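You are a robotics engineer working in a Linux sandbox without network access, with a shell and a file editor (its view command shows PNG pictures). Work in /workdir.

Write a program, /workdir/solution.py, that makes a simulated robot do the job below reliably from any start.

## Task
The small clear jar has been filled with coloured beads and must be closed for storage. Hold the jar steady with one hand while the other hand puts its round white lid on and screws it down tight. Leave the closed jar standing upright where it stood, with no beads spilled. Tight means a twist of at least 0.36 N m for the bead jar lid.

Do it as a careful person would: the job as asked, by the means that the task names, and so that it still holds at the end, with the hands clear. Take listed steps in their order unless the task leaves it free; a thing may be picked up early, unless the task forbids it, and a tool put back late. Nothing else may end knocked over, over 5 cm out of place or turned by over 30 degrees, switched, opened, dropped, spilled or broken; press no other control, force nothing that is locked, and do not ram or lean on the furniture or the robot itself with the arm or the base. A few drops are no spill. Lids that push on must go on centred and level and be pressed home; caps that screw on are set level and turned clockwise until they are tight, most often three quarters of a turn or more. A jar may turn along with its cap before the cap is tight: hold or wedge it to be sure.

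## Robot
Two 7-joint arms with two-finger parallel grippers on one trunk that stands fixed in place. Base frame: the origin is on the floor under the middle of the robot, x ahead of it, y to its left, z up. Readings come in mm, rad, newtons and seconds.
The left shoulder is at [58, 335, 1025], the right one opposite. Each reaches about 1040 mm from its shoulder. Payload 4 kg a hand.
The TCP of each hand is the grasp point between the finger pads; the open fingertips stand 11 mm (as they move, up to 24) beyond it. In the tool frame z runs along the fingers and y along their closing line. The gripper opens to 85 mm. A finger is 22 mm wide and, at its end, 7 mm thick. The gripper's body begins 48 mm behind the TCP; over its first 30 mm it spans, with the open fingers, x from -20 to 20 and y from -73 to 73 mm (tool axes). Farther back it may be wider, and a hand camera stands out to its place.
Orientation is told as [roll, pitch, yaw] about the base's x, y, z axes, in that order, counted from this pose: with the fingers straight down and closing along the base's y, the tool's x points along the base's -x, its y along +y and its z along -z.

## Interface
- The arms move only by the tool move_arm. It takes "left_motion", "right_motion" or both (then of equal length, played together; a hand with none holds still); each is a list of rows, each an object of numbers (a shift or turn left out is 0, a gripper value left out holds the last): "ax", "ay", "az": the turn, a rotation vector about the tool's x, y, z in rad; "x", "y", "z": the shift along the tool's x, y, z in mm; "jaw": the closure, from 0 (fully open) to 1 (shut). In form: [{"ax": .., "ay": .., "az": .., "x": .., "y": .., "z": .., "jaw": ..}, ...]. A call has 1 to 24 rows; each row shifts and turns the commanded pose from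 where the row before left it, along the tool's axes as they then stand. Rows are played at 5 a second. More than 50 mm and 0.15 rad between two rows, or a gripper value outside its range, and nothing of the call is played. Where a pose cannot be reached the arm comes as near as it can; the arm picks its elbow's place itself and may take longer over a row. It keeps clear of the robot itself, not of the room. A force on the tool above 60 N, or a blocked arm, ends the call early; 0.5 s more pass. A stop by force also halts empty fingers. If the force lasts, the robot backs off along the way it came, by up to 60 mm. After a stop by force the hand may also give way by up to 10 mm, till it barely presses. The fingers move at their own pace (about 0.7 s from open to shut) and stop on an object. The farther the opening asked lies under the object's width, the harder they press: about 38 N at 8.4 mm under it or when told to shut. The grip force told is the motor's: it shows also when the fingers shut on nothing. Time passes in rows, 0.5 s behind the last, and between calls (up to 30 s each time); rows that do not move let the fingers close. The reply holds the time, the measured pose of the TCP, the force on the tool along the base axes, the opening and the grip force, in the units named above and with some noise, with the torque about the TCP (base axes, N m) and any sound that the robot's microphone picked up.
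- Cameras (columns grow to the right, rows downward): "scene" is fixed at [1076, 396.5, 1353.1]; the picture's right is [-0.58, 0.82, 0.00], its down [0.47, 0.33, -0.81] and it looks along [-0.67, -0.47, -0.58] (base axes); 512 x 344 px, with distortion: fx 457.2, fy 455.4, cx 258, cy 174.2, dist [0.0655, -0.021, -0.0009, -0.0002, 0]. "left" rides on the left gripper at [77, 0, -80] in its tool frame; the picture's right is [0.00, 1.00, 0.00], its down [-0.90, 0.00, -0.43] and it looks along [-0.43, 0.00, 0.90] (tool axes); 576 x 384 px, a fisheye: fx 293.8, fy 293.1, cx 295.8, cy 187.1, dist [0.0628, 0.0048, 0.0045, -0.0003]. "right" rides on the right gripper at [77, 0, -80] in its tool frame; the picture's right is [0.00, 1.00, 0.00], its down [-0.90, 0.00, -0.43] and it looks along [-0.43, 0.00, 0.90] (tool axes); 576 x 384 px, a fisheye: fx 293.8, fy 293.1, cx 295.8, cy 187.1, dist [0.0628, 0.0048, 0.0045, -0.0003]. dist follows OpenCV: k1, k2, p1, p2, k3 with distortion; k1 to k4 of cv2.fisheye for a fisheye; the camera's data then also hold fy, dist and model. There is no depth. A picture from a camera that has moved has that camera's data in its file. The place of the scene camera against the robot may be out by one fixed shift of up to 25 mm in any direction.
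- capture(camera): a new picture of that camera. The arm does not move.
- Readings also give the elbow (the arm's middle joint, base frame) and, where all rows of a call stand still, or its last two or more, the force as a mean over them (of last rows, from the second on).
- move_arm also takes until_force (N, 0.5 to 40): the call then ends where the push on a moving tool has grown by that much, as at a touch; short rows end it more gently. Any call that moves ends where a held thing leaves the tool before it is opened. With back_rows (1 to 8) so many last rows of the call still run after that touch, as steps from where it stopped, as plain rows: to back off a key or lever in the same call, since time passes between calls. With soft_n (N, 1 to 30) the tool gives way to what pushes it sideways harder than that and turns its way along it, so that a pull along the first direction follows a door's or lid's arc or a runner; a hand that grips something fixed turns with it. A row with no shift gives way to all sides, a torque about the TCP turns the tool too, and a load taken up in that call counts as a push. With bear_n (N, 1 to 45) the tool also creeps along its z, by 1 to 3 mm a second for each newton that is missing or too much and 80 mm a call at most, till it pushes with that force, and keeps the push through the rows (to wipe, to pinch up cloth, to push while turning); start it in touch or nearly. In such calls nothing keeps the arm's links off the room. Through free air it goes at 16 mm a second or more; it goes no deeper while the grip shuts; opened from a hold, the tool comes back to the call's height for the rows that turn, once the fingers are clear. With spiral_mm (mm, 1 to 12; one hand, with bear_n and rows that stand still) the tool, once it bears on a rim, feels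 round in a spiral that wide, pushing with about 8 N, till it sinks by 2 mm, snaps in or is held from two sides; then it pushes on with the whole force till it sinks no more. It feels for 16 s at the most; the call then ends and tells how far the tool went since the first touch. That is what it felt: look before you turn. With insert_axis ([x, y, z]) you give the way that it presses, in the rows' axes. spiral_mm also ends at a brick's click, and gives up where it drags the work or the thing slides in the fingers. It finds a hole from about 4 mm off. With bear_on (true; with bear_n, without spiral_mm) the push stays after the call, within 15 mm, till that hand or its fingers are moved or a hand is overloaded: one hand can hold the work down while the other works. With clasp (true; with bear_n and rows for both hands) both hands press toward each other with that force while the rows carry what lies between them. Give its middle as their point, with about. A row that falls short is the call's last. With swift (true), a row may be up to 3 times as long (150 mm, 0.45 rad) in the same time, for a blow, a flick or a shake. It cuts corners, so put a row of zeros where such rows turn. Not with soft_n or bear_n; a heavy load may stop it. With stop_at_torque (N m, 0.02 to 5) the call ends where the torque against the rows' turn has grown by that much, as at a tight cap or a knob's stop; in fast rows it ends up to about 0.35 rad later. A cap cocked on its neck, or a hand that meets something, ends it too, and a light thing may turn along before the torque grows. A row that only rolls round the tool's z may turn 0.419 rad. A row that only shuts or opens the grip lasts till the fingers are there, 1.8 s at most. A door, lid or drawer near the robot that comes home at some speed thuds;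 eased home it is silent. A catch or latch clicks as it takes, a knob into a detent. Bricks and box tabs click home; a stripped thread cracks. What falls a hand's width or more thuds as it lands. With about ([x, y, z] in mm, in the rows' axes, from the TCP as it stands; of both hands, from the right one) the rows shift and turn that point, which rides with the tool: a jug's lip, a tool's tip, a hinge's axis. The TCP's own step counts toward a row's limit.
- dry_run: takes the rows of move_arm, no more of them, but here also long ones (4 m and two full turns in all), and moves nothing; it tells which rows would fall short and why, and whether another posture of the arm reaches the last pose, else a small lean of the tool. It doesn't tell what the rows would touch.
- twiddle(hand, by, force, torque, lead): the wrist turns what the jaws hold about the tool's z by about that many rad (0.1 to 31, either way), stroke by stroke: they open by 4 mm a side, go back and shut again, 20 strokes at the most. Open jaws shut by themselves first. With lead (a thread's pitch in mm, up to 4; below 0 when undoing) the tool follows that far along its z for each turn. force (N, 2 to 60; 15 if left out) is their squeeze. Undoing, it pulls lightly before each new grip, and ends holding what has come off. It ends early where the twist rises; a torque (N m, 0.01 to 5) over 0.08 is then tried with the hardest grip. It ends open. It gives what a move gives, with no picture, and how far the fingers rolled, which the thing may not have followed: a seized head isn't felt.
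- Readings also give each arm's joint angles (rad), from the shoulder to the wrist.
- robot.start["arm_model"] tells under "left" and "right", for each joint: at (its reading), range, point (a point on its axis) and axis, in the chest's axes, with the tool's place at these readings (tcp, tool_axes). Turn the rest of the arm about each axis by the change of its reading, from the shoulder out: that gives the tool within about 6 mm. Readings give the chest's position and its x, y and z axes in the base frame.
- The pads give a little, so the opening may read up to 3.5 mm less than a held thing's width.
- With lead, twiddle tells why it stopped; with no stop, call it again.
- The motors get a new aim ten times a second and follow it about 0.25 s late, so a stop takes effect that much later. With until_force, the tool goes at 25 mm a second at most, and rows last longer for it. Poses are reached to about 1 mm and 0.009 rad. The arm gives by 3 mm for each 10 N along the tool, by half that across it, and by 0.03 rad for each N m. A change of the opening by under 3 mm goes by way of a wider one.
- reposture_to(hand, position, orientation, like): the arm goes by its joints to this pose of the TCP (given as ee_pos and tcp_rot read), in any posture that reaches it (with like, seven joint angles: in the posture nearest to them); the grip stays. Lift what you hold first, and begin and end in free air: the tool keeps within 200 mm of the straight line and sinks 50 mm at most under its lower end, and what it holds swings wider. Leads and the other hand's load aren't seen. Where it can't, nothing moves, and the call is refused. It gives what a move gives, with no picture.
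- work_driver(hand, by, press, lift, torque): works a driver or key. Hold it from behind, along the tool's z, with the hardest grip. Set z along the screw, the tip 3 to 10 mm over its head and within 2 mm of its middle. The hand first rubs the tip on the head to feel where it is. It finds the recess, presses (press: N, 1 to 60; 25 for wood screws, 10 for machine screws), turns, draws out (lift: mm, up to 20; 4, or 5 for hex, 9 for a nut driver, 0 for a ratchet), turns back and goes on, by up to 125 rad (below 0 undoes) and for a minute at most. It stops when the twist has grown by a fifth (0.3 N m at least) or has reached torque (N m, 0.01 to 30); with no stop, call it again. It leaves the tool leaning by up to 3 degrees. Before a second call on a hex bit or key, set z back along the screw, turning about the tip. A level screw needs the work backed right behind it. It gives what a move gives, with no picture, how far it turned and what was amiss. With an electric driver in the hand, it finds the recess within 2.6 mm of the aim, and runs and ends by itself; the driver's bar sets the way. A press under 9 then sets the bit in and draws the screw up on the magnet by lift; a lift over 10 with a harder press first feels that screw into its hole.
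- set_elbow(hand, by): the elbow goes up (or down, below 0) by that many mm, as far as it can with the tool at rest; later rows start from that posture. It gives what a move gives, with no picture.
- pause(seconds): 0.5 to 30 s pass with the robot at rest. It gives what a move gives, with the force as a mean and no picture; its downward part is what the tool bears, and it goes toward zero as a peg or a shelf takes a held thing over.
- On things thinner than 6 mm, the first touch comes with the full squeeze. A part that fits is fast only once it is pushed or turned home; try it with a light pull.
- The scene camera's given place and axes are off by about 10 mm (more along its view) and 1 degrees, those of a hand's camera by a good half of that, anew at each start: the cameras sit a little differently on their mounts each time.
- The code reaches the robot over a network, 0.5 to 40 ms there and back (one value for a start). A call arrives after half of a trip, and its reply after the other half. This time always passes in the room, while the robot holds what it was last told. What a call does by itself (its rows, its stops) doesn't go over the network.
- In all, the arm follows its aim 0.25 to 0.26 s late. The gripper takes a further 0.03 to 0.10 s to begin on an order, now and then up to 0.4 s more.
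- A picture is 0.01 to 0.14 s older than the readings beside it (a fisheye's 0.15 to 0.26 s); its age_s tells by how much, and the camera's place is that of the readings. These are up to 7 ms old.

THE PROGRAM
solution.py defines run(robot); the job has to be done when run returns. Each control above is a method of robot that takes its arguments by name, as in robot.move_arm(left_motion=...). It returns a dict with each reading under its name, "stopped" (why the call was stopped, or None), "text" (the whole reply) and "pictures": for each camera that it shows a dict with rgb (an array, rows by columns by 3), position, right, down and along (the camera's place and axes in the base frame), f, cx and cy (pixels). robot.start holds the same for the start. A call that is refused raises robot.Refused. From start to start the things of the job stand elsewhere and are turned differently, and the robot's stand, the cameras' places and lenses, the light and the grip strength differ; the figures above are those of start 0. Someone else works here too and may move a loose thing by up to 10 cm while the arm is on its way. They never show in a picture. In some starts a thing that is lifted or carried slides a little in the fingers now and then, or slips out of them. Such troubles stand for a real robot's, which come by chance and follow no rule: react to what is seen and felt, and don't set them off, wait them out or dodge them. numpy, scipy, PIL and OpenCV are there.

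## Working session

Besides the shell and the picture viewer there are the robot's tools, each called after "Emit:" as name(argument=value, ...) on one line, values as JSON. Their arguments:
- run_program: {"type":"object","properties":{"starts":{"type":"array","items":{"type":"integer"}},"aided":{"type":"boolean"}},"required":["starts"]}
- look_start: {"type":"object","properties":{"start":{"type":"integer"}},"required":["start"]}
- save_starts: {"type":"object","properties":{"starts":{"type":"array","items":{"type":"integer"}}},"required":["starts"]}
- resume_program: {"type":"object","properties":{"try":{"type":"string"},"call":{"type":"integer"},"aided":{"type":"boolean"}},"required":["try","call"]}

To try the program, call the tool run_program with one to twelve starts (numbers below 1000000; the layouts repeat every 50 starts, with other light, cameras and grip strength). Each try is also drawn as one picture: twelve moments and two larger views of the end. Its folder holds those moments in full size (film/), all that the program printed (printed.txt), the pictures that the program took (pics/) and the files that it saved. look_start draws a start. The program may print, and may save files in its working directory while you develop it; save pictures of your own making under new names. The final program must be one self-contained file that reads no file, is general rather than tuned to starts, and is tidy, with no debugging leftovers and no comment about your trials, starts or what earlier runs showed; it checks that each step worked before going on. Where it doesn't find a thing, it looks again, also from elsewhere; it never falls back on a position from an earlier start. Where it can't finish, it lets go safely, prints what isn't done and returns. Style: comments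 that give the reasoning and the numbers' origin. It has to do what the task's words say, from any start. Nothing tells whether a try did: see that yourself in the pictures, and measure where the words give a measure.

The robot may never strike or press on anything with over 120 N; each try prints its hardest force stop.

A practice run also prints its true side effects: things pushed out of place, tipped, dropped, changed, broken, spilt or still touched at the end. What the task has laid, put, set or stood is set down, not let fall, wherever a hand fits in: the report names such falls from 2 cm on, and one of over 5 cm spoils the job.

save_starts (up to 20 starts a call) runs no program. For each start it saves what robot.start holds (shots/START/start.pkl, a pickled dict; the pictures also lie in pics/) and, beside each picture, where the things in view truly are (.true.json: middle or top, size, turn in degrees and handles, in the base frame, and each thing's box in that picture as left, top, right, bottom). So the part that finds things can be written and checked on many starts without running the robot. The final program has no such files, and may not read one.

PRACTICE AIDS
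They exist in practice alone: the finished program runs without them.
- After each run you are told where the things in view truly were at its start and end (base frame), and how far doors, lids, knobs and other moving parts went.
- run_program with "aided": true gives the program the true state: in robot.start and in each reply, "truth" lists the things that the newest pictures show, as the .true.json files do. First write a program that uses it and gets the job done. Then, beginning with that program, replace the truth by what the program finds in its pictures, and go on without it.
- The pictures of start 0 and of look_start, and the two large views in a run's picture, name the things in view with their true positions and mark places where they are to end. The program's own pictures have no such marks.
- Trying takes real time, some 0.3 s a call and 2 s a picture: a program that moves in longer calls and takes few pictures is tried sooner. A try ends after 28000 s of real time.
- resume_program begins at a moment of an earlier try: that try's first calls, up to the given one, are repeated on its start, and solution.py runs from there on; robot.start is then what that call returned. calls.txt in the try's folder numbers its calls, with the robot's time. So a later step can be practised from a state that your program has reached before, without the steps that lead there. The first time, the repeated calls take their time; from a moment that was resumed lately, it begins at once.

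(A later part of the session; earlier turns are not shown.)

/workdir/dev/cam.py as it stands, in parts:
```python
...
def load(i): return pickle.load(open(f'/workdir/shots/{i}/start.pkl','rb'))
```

View /tmp/a.png

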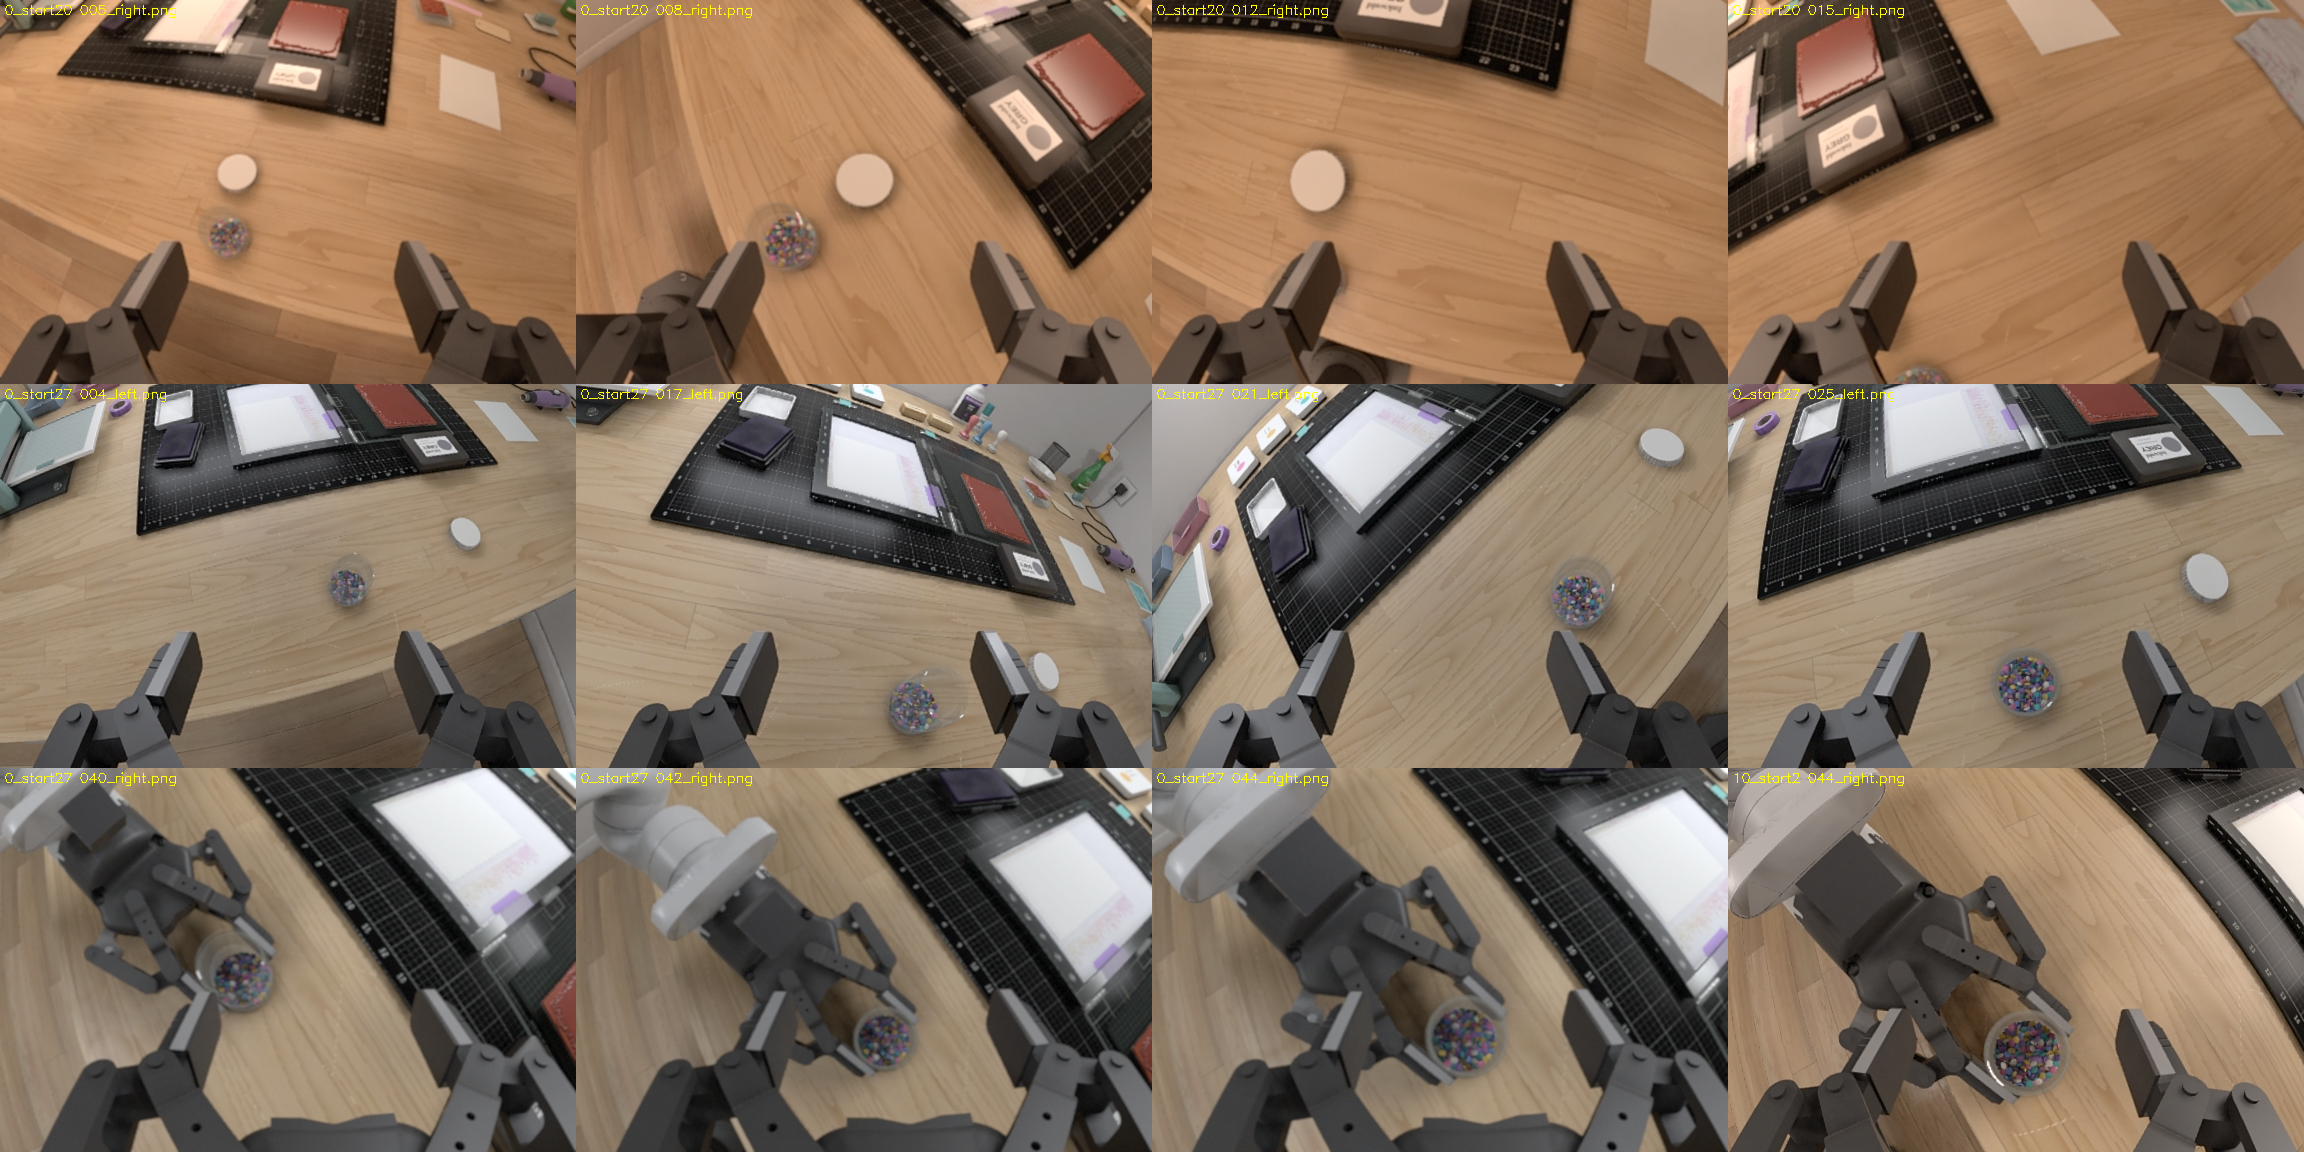

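```bash
cd /workdir/dev; cat > vis.py <<'E'
import numpy as np, cv2, itertools
from scipy.spatial.transform import Rotation as Rot
from scipy.optimize import least_squares
R0=np.diag([-1.,1,-1])
class Mount:
    def __init__(s,pic,p,R):
        s.t=R.T@(np.array(pic['position'])-p); s.R=Rot.from_matrix(R.T@np.array([pic['right'],pic['down'],pic['along']]).T).as_matrix()
class View:
    def __init__(s,pic,p,R,mount):
        s.rgb=pic['rgb']; s.f=np.array([pic['f'],pic['fy']]); s.c=np.array([pic['cx'],pic['cy']]); s.d=np.array(pic['dist']); s.p=p; s.R=R; s.m=mount
    @property
    def eye(s): return s.p+s.R@s.m.t
    @property
    def axes(s): return s.R@s.m.R
    def pixel(s,P):
        q=(P-s.eye)@s.axes; r=np.hypot(q[...,0],q[...,1]); th=np.arctan2(r,q[...,2])
        td=th*np.polyval(np.r_[s.d[::-1],1],th*th)
        return q[...,:2]*(td/np.maximum(r,1e-9))[...,None]*s.f+s.c
    def sample(s,P,img=None):
        uv=s.pixel(P).astype(np.float32); h,w=s.rgb.shape[:2]
        ok=(uv[...,0]>1)&(uv[...,0]<w-2)&(uv[...,1]>1)&(uv[...,1]<h-2)
        return cv2.remap(s.rgb.astype(np.float32) if img is None else img,uv[...,0],uv[...,1],cv2.INTER_CUBIC,borderMode=cv2.BORDER_REPLICATE),ok,uv
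def grid(x0,x1,y0,y1,z,res):
    X,Y=np.meshgrid(np.arange(x0,x1,res),np.arange(y0,y1,res),indexing='ij'); return np.stack([X,Y,np.full(X.shape,float(z))],-1)
def views(log,cam):
    out=[];m=None
    for e in log:
        if e['cam']!=cam: continue
        s=e['last']; p=np.array(s[cam+'_ee_pos']); R=Rot.from_euler('xyz',s[cam+'_tcp_rot']).as_matrix()@R0
        if m is None: m=Mount(e['pic'],p,R)
        v=View(e['pic'],p,R,m); v.tag=e['tag']; v.truth={t['name']:np.array(t['centre']) for t in e['read'].get('truth',[])}; v.pic=e['pic']; v.read=s; out.append(v)
    return out
def features(v,z):
    G=grid(580,1150,v.eye[1]-350,v.eye[1]+350,z,1.)
    im,ok,uv=v.sample(G); g=np.log(im.mean(2).clip(0)+20)
    hp=cv2.GaussianBlur(g,(0,0),.8)-cv2.GaussianBlur(g,(0,0),8); hp/=np.sqrt(cv2.GaussianBlur(hp*hp,(0,0),12))+.005
    ok&=np.linalg.norm(G-v.eye,axis=2)<2*(v.eye[2]-z)
    g8=(128+45*hp).clip(0,255).astype(np.uint8)
    sift=cv2.SIFT_create(2500,edgeThreshold=15)
    kp=sift.detect(g8,cv2.erode(ok.astype(np.uint8),np.ones((15,15))))
    kp=[cv2.KeyPoint(x,y,s,0,0,o) for x,y,s,o in {(*k.pt,k.size,k.octave) for k in kp}]
    kp,des=sift.compute(g8,kp)
    P=G[0,0]+np.array([[k.pt[1],k.pt[0],0] for k in kp])
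    return P,des,g8
def calibrate(vs,z=800.,plane=True,verbose=False):
    m=vs[0].m; F=[features(v,z) for v in vs]; I=[];A=[];B=[]
    for i,j in itertools.combinations(range(len(vs)),2):
        near=(np.linalg.norm(F[i][0][:,None,:2]-F[j][0][None,:,:2],axis=2)<45).astype(np.uint8)
        for mm in cv2.BFMatcher().knnMatch(F[i][1],F[j][1],2,mask=near):
            if len(mm)==2 and mm[0].distance<.7*mm[1].distance:
                I.append((i,j)); A.append((F[i][0][mm[0].queryIdx]-vs[i].eye)@vs[i].axes); B.append((F[j][0][mm[0].trainIdx]-vs[j].eye)@vs[j].axes)
    I=np.array(I); A=np.array(A); B=np.array(B)
    Ps=np.array([v.p for v in vs]); Rs=np.array([v.R for v in vs])
    def gap(x):
        E=Ps+Rs@(m.t+x[:3]); C=Rs@m.R@Rot.from_rotvec(x[3:6]/100).as_matrix(); out=[]
        for k,D in ((0,A),(1,B)):
            d=np.einsum('nij,nj->ni',C[I[:,k]],D); e=E[I[:,k]]; out.append(e+d*((z+x[6]-e[:,2])/d[:,2])[:,None])
        base=(E[I[:,1]]-E[I[:,0]]); 
        return (out[0]-out[1])[:,:2],out[0]
    x=np.zeros(7); keep=np.ones(len(I),bool)
    for sc in (3,1,.5):
        x=least_squares(lambda x:np.r_[gap(x)[0][keep].ravel(),x[:3]/30,x[3:6]/5,x[6]/30],x,loss='cauchy',f_scale=sc).x
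        keep=np.linalg.norm(gap(x)[0],axis=1)<4*sc
    r,P=gap(x)
    m.t=m.t+x[:3]; m.R=m.R@Rot.from_rotvec(x[3:6]/100).as_matrix()
    if verbose: print(len(I),keep.sum(),x.round(2),'rms',np.sqrt((r[keep]**2).mean(0)).round(2),end=' ')
    return z+x[6],P,keep,r,F
E
cat > t1.py <<'E'
from vis import *
import pickle,time
np.set_printoptions(precision=2,suppress=True,linewidth=200)
for s in [0,1,2,3,10,20,21,27]:
    log=pickle.load(open(f'../runs/010_start{s}/log.pkl','rb'))
    for cam in ('left','right'):
        vs=views(log,cam); t=time.time(); print(s,cam,end=' ')
        z,P,keep,r,F=calibrate([v for v in vs if v.tag=='cal'],verbose=True); print('%.1fs'%(time.time()-t))
        if s==20 and cam=='right':
            im=np.hstack([f[2] for f in F[:2]]); im=cv2.cvtColor(im,8)
            for p,k in zip(P,keep): cv2.circle(im,(int(p[1]-vs[0].eye[1]+350),int(p[0]-580)),2,(0,255,0) if k else (0,0,255),-1)
            cv2.imwrite('/tmp/a.png',im)
E
python3 t1.py
```

```text
0 left 5340 3269 [ 6.11 -3.11 -0.23  0.44 -0.92 -0.69  0.91] rms [0.5  0.79] 2.1s
0 right 5687 2502 [ 1.87 -2.17  2.1   0.31 -0.15 -0.29  0.32] rms [0.5  0.96] 2.0s
1 left 5605 3931 [-10.46   4.5    2.25  -0.9    0.91  -0.3    0.38] rms [0.45 0.8 ] 2.0s
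1 right 5421 3326 [-4.87 -5.65  7.86 -0.79 -0.31 -0.72  0.85] rms [0.63 0.91] 2.0s
2 left 5841 4090 [ 2.16  0.11  2.27 -0.45 -0.11  0.42  0.92] rms [0.41 0.81] 1.9s
2 right 5340 2661 [-2.14  6.01 -0.87 -0.11 -0.51  0.53  0.23] rms [0.51 0.88] 2.2s
3 left 4846 2909 [-2.46 -0.25 -2.34 -0.26  0.16  0.13  0.65] rms [0.49 0.73] 1.8s
3 right 5517 3458 [-1.75  1.1   0.68 -0.05 -0.05  0.    0.62] rms [0.48 0.81] 2.2s
10 left 6527 4453 [ 6.66 -1.23  2.6  -0.19  0.03  0.25 -0.35] rms [0.45 0.96] 2.5s
10 right 6043 4079 [ 0.82  3.39  9.51  0.49 -0.48 -0.22 -0.82] rms [0.61 0.87] 2.6s
20 left 5219 3087 [-0.26  0.84 -2.63 -0.28 -0.07  0.5   0.97] rms [0.51 0.82] 2.2s
20 right 5385 2995 [-0.27  3.98  2.06 -0.2  -0.8  -0.08  1.62] rms [0.51 0.93] 2.3s
21 left 6260 4535 [-1.68 -2.12  7.39 -0.46  0.2   0.29  0.59] rms [0.53 0.88] 2.4s
21 right 5599 3715 [-5.26  4.21  6.31  0.05  0.64 -0.43 -0.54] rms [0.67 0.83] 2.5s
27 left 4559 2673 [ 5.71 -2.19 -2.68 -0.32  0.38  0.33  0.97] rms [0.48 0.82] 2.1s
27 right 5233 3114 [ -2.19  -6.82 -11.15  -0.65  -0.24   0.9   -0.49] rms [0.51 0.85] 2.3s
```

View /tmp/a.png

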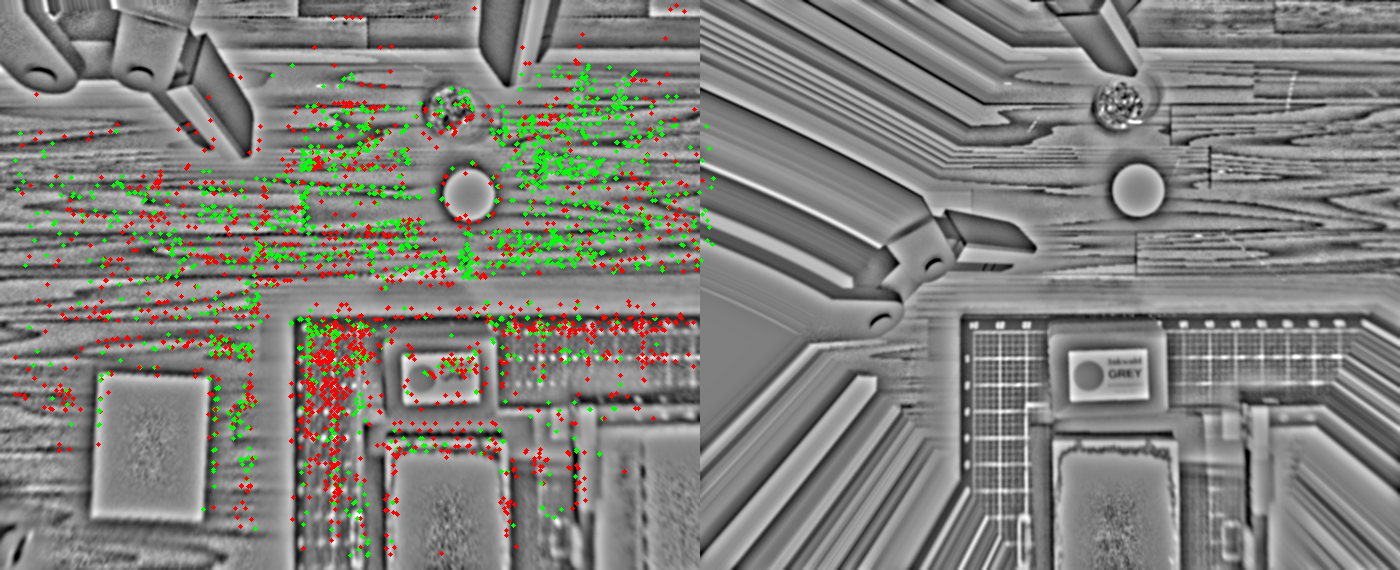

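```bash
cd /workdir; ls; ls dev runs; echo ------; cat dev/lib1.py
```

```text
dev
lst.py
pics
runs
shots
solution.py
start0
dev:
cam.py
e1.py
e2.py
e3.py
e4.py
e5.py
e6.py
e7.py
e8.py
lib0.py
lib1.py
mont.py
t1.py
vis.py

runs:
003_start0
004_start0
005_start0
006_start0
007_start0
008_start0
009_start0
010_start0
010_start1
010_start10
010_start2
010_start20
010_start21
010_start27
010_start3
------
import numpy as np, pickle, cv2
from scipy.spatial.transform import Rotation as Rot
np.set_printoptions(precision=2,suppress=True,linewidth=200)
R0=np.diag([-1.,1,-1]); UP=np.array([0,0,1.])
def orient(head,tilt):
    h,a=np.radians(head),np.radians(tilt)
    z=np.array([np.sin(a)*np.cos(h),np.sin(a)*np.sin(h),-np.cos(a)])
    x=np.array([np.cos(a)*np.cos(h),np.cos(a)*np.sin(h),np.sin(a)])
    return np.column_stack([x,np.cross(z,x),z])
def jawof(w): return float(np.clip(1-w/85.,0,1))
class Rig:
    def __init__(s,robot):
        s.r=robot; s.last=robot.start; s.n=0; s.log=[]; s.cmd={h:s.pose(h) for h in ('left','right')}
    def pose(s,h): return np.array(s.last[h+'_ee_pos'],float), Rot.from_euler('xyz',s.last[h+'_tcp_rot']).as_matrix()@R0
    def rows(s,h,way,step=40,turn=.13):
        p,R=s.cmd[h]; out=[]
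        for q,Q in way:
            q=np.array(q,float); rv=Rot.from_matrix(R.T@Q).as_rotvec()
            n=max(1,int(np.ceil(max(np.linalg.norm(q-p)/step,np.linalg.norm(rv)/turn))))
            d=(q-p)/n
            for i in range(n):
                t=R.T@d; out.append(dict(x=t[0],y=t[1],z=t[2],ax=rv[0]/n,ay=rv[1]/n,az=rv[2]/n)); R=R@Rot.from_rotvec(rv/n).as_matrix()
            p=q
        s.cmd[h]=(p,R)
        return [{k:float(v) for k,v in r.items()} for r in out]
    def call(s,name,**kw):
        s.last=getattr(s.r,name)(**kw); s.n+=1; return s.last
    def rep(s,h,tag=''):
        r=s.last; p,R=s.pose(h); c,C=s.cmd[h]
        extra=[l for l in r['text'].split('\n') if not any(l.startswith(k) for k in ('time_s','left_','right_','chest','left joints','right joints'))]
        print(s.n,tag,h[0],'t',r['time_s'],'p',p,'err',p-c,(Rot.from_matrix(R@C.T).as_rotvec()*1000).round(),'F',r[h+'_ft_force'],'T',r[h+'_wrist_torque'],'w',r[h+'_width'],r[h+'_finger_force'],(r['stopped'] or '')[:50],[e for e in extra if not e.startswith('stopped')] or '')
    def go(s,step=40,jaw=None,kw={},still=0,tag='',**ways):
        rows={h:s.rows(h,w,step) for h,w in ways.items()}
        n=max(map(len,rows.values()))+still
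        for h in rows:
            rows[h]+=[{'x':0.} for _ in range(n-len(rows[h]))]
            if jaw is not None: rows[h][0]['jaw']=jaw
        for i in range(0,n,24):
            r=s.call('move_arm',**{h+'_motion':v[i:i+24] for h,v in rows.items()},**kw)
            if r['stopped']: break
        for h in ways: s.rep(h,tag)
        return r
    def jaw(s,h,j,tag='jaw'):
        s.call('move_arm',**{h+'_motion':[{'jaw':j}]}); s.rep(h,tag)
    def shot(s,c,tag=''):
        r=s.r.capture(camera=c); s.cap=r; s.n+=1
        s.log.append(dict(tag=tag,cam=c,pic=r['pictures'][c],read={k:v for k,v in r.items() if k!='pictures'},last={k:v for k,v in s.last.items() if k!='pictures'}))
        pickle.dump(s.log,open('log.pkl','wb'))
        print('   shot',c,tag,[(t['name'],t['centre'],t.get('yaw'),t.get('tilt')) for t in r.get('truth',[]) if 'bead' in t['name']] if isinstance(r.get('truth',[]),list) else r.get('truth'))
        return r['pictures'][c]
```

```bash
cd /workdir; cat dev/vis.py; echo ------; cat dev/t1.py; echo -----; cat dev/e8.py; echo ----; cat dev/mont.py; cat dev/cam.py
```

```text
import numpy as np, cv2, itertools
from scipy.spatial.transform import Rotation as Rot
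from scipy.optimize import least_squares
R0=np.diag([-1.,1,-1])
class Mount:
    def __init__(s,pic,p,R):
        s.t=R.T@(np.array(pic['position'])-p); s.R=Rot.from_matrix(R.T@np.array([pic['right'],pic['down'],pic['along']]).T).as_matrix()
class View:
    def __init__(s,pic,p,R,mount):
        s.rgb=pic['rgb']; s.f=np.array([pic['f'],pic['fy']]); s.c=np.array([pic['cx'],pic['cy']]); s.d=np.array(pic['dist']); s.p=p; s.R=R; s.m=mount
    @property
    def eye(s): return s.p+s.R@s.m.t
    @property
    def axes(s): return s.R@s.m.R
    def pixel(s,P):
        q=(P-s.eye)@s.axes; r=np.hypot(q[...,0],q[...,1]); th=np.arctan2(r,q[...,2])
        td=th*np.polyval(np.r_[s.d[::-1],1],th*th)
        return q[...,:2]*(td/np.maximum(r,1e-9))[...,None]*s.f+s.c
    def sample(s,P,img=None):
        uv=s.pixel(P).astype(np.float32); h,w=s.rgb.shape[:2]
        ok=(uv[...,0]>1)&(uv[...,0]<w-2)&(uv[...,1]>1)&(uv[...,1]<h-2)
        return cv2.remap(s.rgb.astype(np.float32) if img is None else img,uv[...,0],uv[...,1],cv2.INTER_CUBIC,borderMode=cv2.BORDER_REPLICATE),ok,uv
def grid(x0,x1,y0,y1,z,res):
    X,Y=np.meshgrid(np.arange(x0,x1,res),np.arange(y0,y1,res),indexing='ij'); return np.stack([X,Y,np.full(X.shape,float(z))],-1)
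def views(log,cam):
    out=[];m=None
    for e in log:
        if e['cam']!=cam: continue
        s=e['last']; p=np.array(s[cam+'_ee_pos']); R=Rot.from_euler('xyz',s[cam+'_tcp_rot']).as_matrix()@R0
        if m is None: m=Mount(e['pic'],p,R)
        v=View(e['pic'],p,R,m); v.tag=e['tag']; v.truth={t['name']:np.array(t['centre']) for t in e['read'].get('truth',[])}; v.pic=e['pic']; v.read=s; out.append(v)
    return out
def features(v,z):
    G=grid(580,1150,v.eye[1]-350,v.eye[1]+350,z,1.)
    im,ok,uv=v.sample(G); g=np.log(im.mean(2).clip(0)+20)
    hp=cv2.GaussianBlur(g,(0,0),.8)-cv2.GaussianBlur(g,(0,0),8); hp/=np.sqrt(cv2.GaussianBlur(hp*hp,(0,0),12))+.005
    ok&=np.linalg.norm(G-v.eye,axis=2)<2*(v.eye[2]-z)
    g8=(128+45*hp).clip(0,255).astype(np.uint8)
    sift=cv2.SIFT_create(2500,edgeThreshold=15)
    kp=sift.detect(g8,cv2.erode(ok.astype(np.uint8),np.ones((15,15))))
    kp=[cv2.KeyPoint(x,y,s,0,0,o) for x,y,s,o in {(*k.pt,k.size,k.octave) for k in kp}]
    kp,des=sift.compute(g8,kp)
    P=G[0,0]+np.array([[k.pt[1],k.pt[0],0] for k in kp])
    return P,des,g8
def calibrate(vs,z=800.,plane=True,verbose=False):
    m=vs[0].m; F=[features(v,z) for v in vs]; I=[];A=[];B=[]
    for i,j in itertools.combinations(range(len(vs)),2):
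        near=(np.linalg.norm(F[i][0][:,None,:2]-F[j][0][None,:,:2],axis=2)<45).astype(np.uint8)
        for mm in cv2.BFMatcher().knnMatch(F[i][1],F[j][1],2,mask=near):
            if len(mm)==2 and mm[0].distance<.7*mm[1].distance:
                I.append((i,j)); A.append((F[i][0][mm[0].queryIdx]-vs[i].eye)@vs[i].axes); B.append((F[j][0][mm[0].trainIdx]-vs[j].eye)@vs[j].axes)
    I=np.array(I); A=np.array(A); B=np.array(B)
    Ps=np.array([v.p for v in vs]); Rs=np.array([v.R for v in vs])
    def gap(x):
        E=Ps+Rs@(m.t+x[:3]); C=Rs@m.R@Rot.from_rotvec(x[3:6]/100).as_matrix(); out=[]
        for k,D in ((0,A),(1,B)):
            d=np.einsum('nij,nj->ni',C[I[:,k]],D); e=E[I[:,k]]; out.append(e+d*((z+x[6]-e[:,2])/d[:,2])[:,None])
        base=(E[I[:,1]]-E[I[:,0]]); 
        return (out[0]-out[1])[:,:2],out[0]
    x=np.zeros(7); keep=np.ones(len(I),bool)
    for sc in (3,1,.5):
        x=least_squares(lambda x:np.r_[gap(x)[0][keep].ravel(),x[:3]/30,x[3:6]/5,x[6]/30],x,loss='cauchy',f_scale=sc).x
        keep=np.linalg.norm(gap(x)[0],axis=1)<4*sc
    r,P=gap(x)
    m.t=m.t+x[:3]; m.R=m.R@Rot.from_rotvec(x[3:6]/100).as_matrix()
    if verbose: print(len(I),keep.sum(),x.round(2),'rms',np.sqrt((r[keep]**2).mean(0)).round(2),end=' ')
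    return z+x[6],P,keep,r,F
------
from vis import *
import pickle,time
np.set_printoptions(precision=2,suppress=True,linewidth=200)
for s in [0,1,2,3,10,20,21,27]:
    log=pickle.load(open(f'../runs/010_start{s}/log.pkl','rb'))
    for cam in ('left','right'):
        vs=views(log,cam); t=time.time(); print(s,cam,end=' ')
        z,P,keep,r,F=calibrate([v for v in vs if v.tag=='cal'],verbose=True); print('%.1fs'%(time.time()-t))
        if s==20 and cam=='right':
            im=np.hstack([f[2] for f in F[:2]]); im=cv2.cvtColor(im,8)
            for p,k in zip(P,keep): cv2.circle(im,(int(p[1]-vs[0].eye[1]+350),int(p[0]-580)),2,(0,255,0) if k else (0,0,255),-1)
            cv2.imwrite('/tmp/a.png',im)
-----
def run(robot):
    g=Rig(robot)
    def M(p,h,t,roll=0):
        Rr=orient(h,t)@Rot.from_rotvec([0,0,np.radians(roll)]).as_matrix(); Rl=orient(-h,t)@Rot.from_rotvec([0,0,-np.radians(roll)]).as_matrix()
        return dict(right=[(np.array(p,float),Rr)],left=[(np.array(p,float)*[1,-1,1],Rl)])
    a=M([520,-300,1080],100,0); b=M([640,-200,1020],15,50)
    g.go(left=a['left']+b['left'],right=a['right']+b['right'],still=1)
    g.shot('left','cal'); g.shot('right','cal')
    for m in [M([730,-170,940],60,45),M([760,-200,930],15,25),M([740,-220,940],-25,45),M([730,-200,930],15,65,25),M([740,-200,950],25,50,-25)]:
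        g.go(still=1,**m); g.shot('left','cal'); g.shot('right','cal')
    T={t['name']:np.array(t['centre']) for t in g.cap['truth']+robot.start['truth']}
    J=T['bead jar']*[1,1,0]+[0,0,800]
    g.go(right=[([600,-330,1050],orient(20,50))])
    hd=np.degrees(np.arctan2(J[1]-335,J[0]-58))
    H=orient(hd,50)
    g.go(left=[(J+UP*130,H)],still=1); g.shot('left','jar')
    H=orient(hd-15,72); hp=J+UP*23-H[:,2]*10
    g.go(left=[(hp+UP*80,H)],still=1); g.shot('left','jar')
    g.go(left=[(hp,H)],still=1,step=20); g.shot('left','jar')
    g.jaw('left',jawof(56)); g.jaw('left',1); g.shot('left','jarheld')
    g.go(left=[(hp+UP*6,H),(np.array([790,J[1]*.5+40,hp[2]+6]),H)] if J[1]>30 else [(hp,H)],step=15,tag='carry')
    if J[1]>30:
        W=np.array([790,J[1]*.5+40,800]); H=orient(-70,72); hp=W+UP*23-H[:,2]*10
        g.go(left=[(hp+UP*6,H)],step=15); g.go(left=[(hp-UP*4,H)],step=2,kw=dict(until_force=3),tag='down')
        Q=orient(60,45); u=np.array([np.cos(np.radians(-70)),np.sin(np.radians(-70)),0])
        g.go(right=[(W+u*70+UP*110,Q)],still=1); g.shot('right','jarheld')
        g.go(right=[(W+UP*150,Q)],still=1); g.shot('right','jarheld')
        g.go(right=[(W+UP*100,Q)],still=1); g.shot('right','jarheld')
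----
import sys,glob,cv2,numpy as np
def mont(ims,cols=3,w=576,h=384,gamma=.7):
    T=[(255*(cv2.resize(i,(w,h))/255.)**gamma).astype(np.uint8) for i in ims]
    while len(T)%cols: T.append(T[0]*0)
    return np.vstack([np.hstack(T[j:j+cols]) for j in range(0,len(T),cols)])
if __name__=='__main__':
    fs=sys.argv[2:]; ims=[]
    for f in fs:
        im=cv2.imread(f); cv2.putText(im,f.split('/')[0 if 'runs' not in f else 1][-9:]+' '+f.split('/')[-1],(4,14),0,.45,(0,255,255)); ims.append(im)
    cv2.imwrite('/tmp/a.png',mont(ims,int(sys.argv[1])))
import numpy as np, cv2, pickle, json
def axes(p): return np.array([p['right'],p['down'],p['along']],float)
def project(p,P):
    P=np.asarray(P,float); q=(P-np.asarray(p['position']))@axes(p).T
    d=np.asarray(p['dist'])
    if p['model']=='fisheye':
        r=np.hypot(q[...,0],q[...,1]); th=np.arctan2(r,q[...,2]); t2=th*th
        td=th*(1+t2*(d[0]+t2*(d[1]+t2*(d[2]+t2*d[3])))); s=td/np.maximum(r,1e-9)
        x,y=q[...,0]*s,q[...,1]*s
    else:
        z=np.maximum(q[...,2],1e-3); a,b=q[...,0]/z,q[...,1]/z; r2=np.minimum(a*a+b*b,2); k=1+r2*(d[0]+r2*(d[1]+r2*d[4]))
        x=a*k+2*d[2]*a*b+d[3]*(r2+2*a*a); y=b*k+d[2]*(r2+2*b*b)+2*d[3]*a*b
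    return np.stack([p['f']*x+p['cx'],p['fy']*y+p['cy']],-1)
def topdown(p,z,x0,x1,y0,y1,res):
    xs=np.arange(x1,x0,-res); ys=np.arange(y1,y0,-res)
    X,Y=np.meshgrid(xs,ys,indexing='ij'); uv=project(p,np.stack([X,Y,np.full_like(X,z,dtype=float)],-1)).astype(np.float32)
    return cv2.remap(p['rgb'],uv[...,0],uv[...,1],cv2.INTER_LINEAR)
def load(i): return pickle.load(open(f'/workdir/shots/{i}/start.pkl','rb'))
```

```bash
cd /workdir; cat dev/e4.py; echo -----; cat dev/e5.py; echo; cat shots/0/pics/*scene*.true.json 2>/dev/null | head -80; ls shots/0 shots/0/pics; ls runs/010_start20/pics runs/004_start0/pics
```

```text
def run(robot):
    g=Rig(robot)
    Q2=orient(80,45)
    c=np.array([732.2,165.9,886.3])
    g.cmd['right']=(c,Q2)
    u=np.array([np.cos(np.radians(80)),np.sin(np.radians(80)),0]); v=np.cross(UP,u)
    for d in [2*v,3*v,4*v,6*v,-3*v,2*u,3*u,4*u,6*u,-3*u,-5*u]:
        print('offset',d)
        g.go(right=[(c+d,Q2)],step=10,still=1)
        g.shot('scene')
        r=g.go(right=[(c+d-UP*16,Q2)],step=1,kw=dict(until_force=3),tag='touch')
        z=g.pose('right')[0][2]
        g.cmd['right']=(np.r_[(c+d)[:2],z],Q2)
        g.shot('left')
        g.go(right=[(c+d,Q2)],step=5,tag='up')
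-----
def run(robot):
    g=Rig(robot)
    Q2=orient(80,45)
    c=np.array([732.2,165.9,886.3])
    g.cmd['right']=(c,Q2)
    down=[float(v) for v in Q2.T@-UP]
    u=np.array([np.cos(np.radians(80)),np.sin(np.radians(80)),0]); v=np.cross(UP,u)
    for d in [2*v,4*v,-3*v,2.5*u,4*u,-3*u,-5*u]:
        print('offset',d)
        g.go(right=[(c+d,Q2)],step=10,still=1)
        r=g.go(right=[(c+d-UP*16,Q2)],step=1,kw=dict(until_force=3),tag='touch')
        g.call('move_arm',right_motion=[{'x':0.}]*3,bear_n=6,spiral_mm=6,insert_axis=down); g.rep('right','spiral'); g.rep('left')
        g.shot('left')
        g.cmd['right']=g.pose('right')
        g.go(right=[(g.pose('right')[0]+UP*14,g.pose('right')[1])],step=3,tag='up')
        g.cmd['right']=g.pose('right')
        g.shot('right')

{"time_s": 0.0, "things": [{"name": "bead jar", "centre": [734.0, 176.0, 828.0], "size": [48.0, 48.0, 56.0], "yaw": 58.0, "tilt": 0, "foot_top_z": [800.0, 856.0], "box": [260, 284, 295, 337]}, {"name": "bead jar lid", "centre": [770.0, -90.0, 805.0], "size": [49.0, 49.0, 11.0], "yaw": -90.0, "tilt": 0, "foot_top_z": [800.0, 811.0], "box": [113, 242, 145, 268]}]}shots/0:
pics
start.pkl

shots/0/pics:
000_left.json
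000_left.png
000_left.true.json
000_right.json
000_right.png
000_right.true.json
000_scene.json
000_scene.png
000_scene.true.json
runs/004_start0/pics:
000_left.json
000_left.png
000_right.json
000_right.png
000_scene.json
000_scene.png
007_left.json
007_left.png
011_right.json
011_right.png
016_right.json
016_right.png
018_right.json
018_right.png
020_right.json
020_right.png
024_right.json
024_right.png
025_left.json
025_left.png
026_scene.json
026_scene.png
028_right.json
028_right.png
029_left.json
029_left.png

runs/010_start20/pics:
000_left.json
000_left.png
000_right.json
000_right.png
000_scene.json
000_scene.png
004_left.json
004_left.png
005_right.json
005_right.png
007_left.json
007_left.png
008_right.json
008_right.png
011_left.json
011_left.png
012_right.json
012_right.png
014_left.json
014_left.png
015_right.json
015_right.png
017_left.json
017_left.png
018_right.json
018_right.png
021_left.json
021_left.png
022_right.json
022_right.png
026_left.json
026_left.png
028_left.json
028_left.png
030_left.json
030_left.png
034_left.json
034_left.png
```

View /workdir/runs/010_start20/film.png

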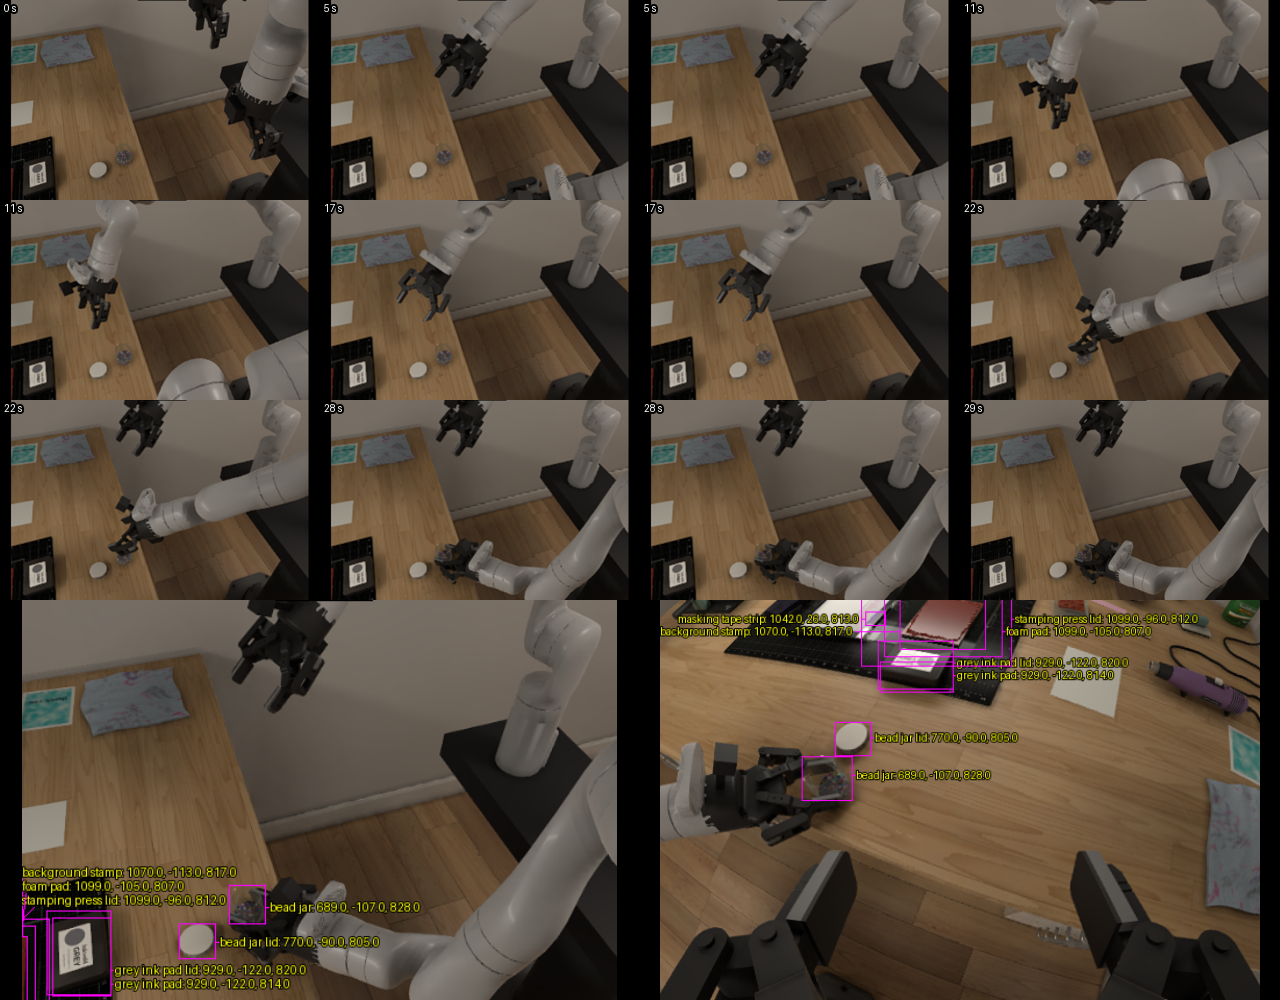

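```bash
cd /workdir/dev; cat > t2.py <<'E'
from vis import *
import pickle,time,sys
np.set_printoptions(precision=2,suppress=True,linewidth=200)
out={}
for s in [0,1,2,3,10,20,21,27]:
    log=pickle.load(open(f'../runs/010_start{s}/log.pkl','rb'))
    d={}
    for cam in ('left','right'):
        vs=views(log,cam)
        z,P,keep,r,F=calibrate([v for v in vs if v.tag=='cal'])
        d[cam]=vs
    out[s]=d
pickle.dump(out,open('/tmp/cal.pkl','wb'))
E
python3 t2.py; cat > t3.py <<'E'
from vis import *
import pickle,sys
D=pickle.load(open('/tmp/cal.pkl','rb'))
rows=[]
for s in map(int,sys.argv[1:]):
  for cam in ('left','right'):
    r=[]
    for v in D[s][cam][:6]:
        G=grid(560,1100,-450,450,800,3.)[::-1,::-1]
        im,ok,uv=v.sample(G); im[~ok]=0
        r.append(im.clip(0,255).astype(np.uint8))
    rows.append(np.hstack(r))
cv2.imwrite('/tmp/a.png',np.vstack(rows)[...,::-1])
E
python3 t3.py 0 3 20
```

```text
(no output)
```

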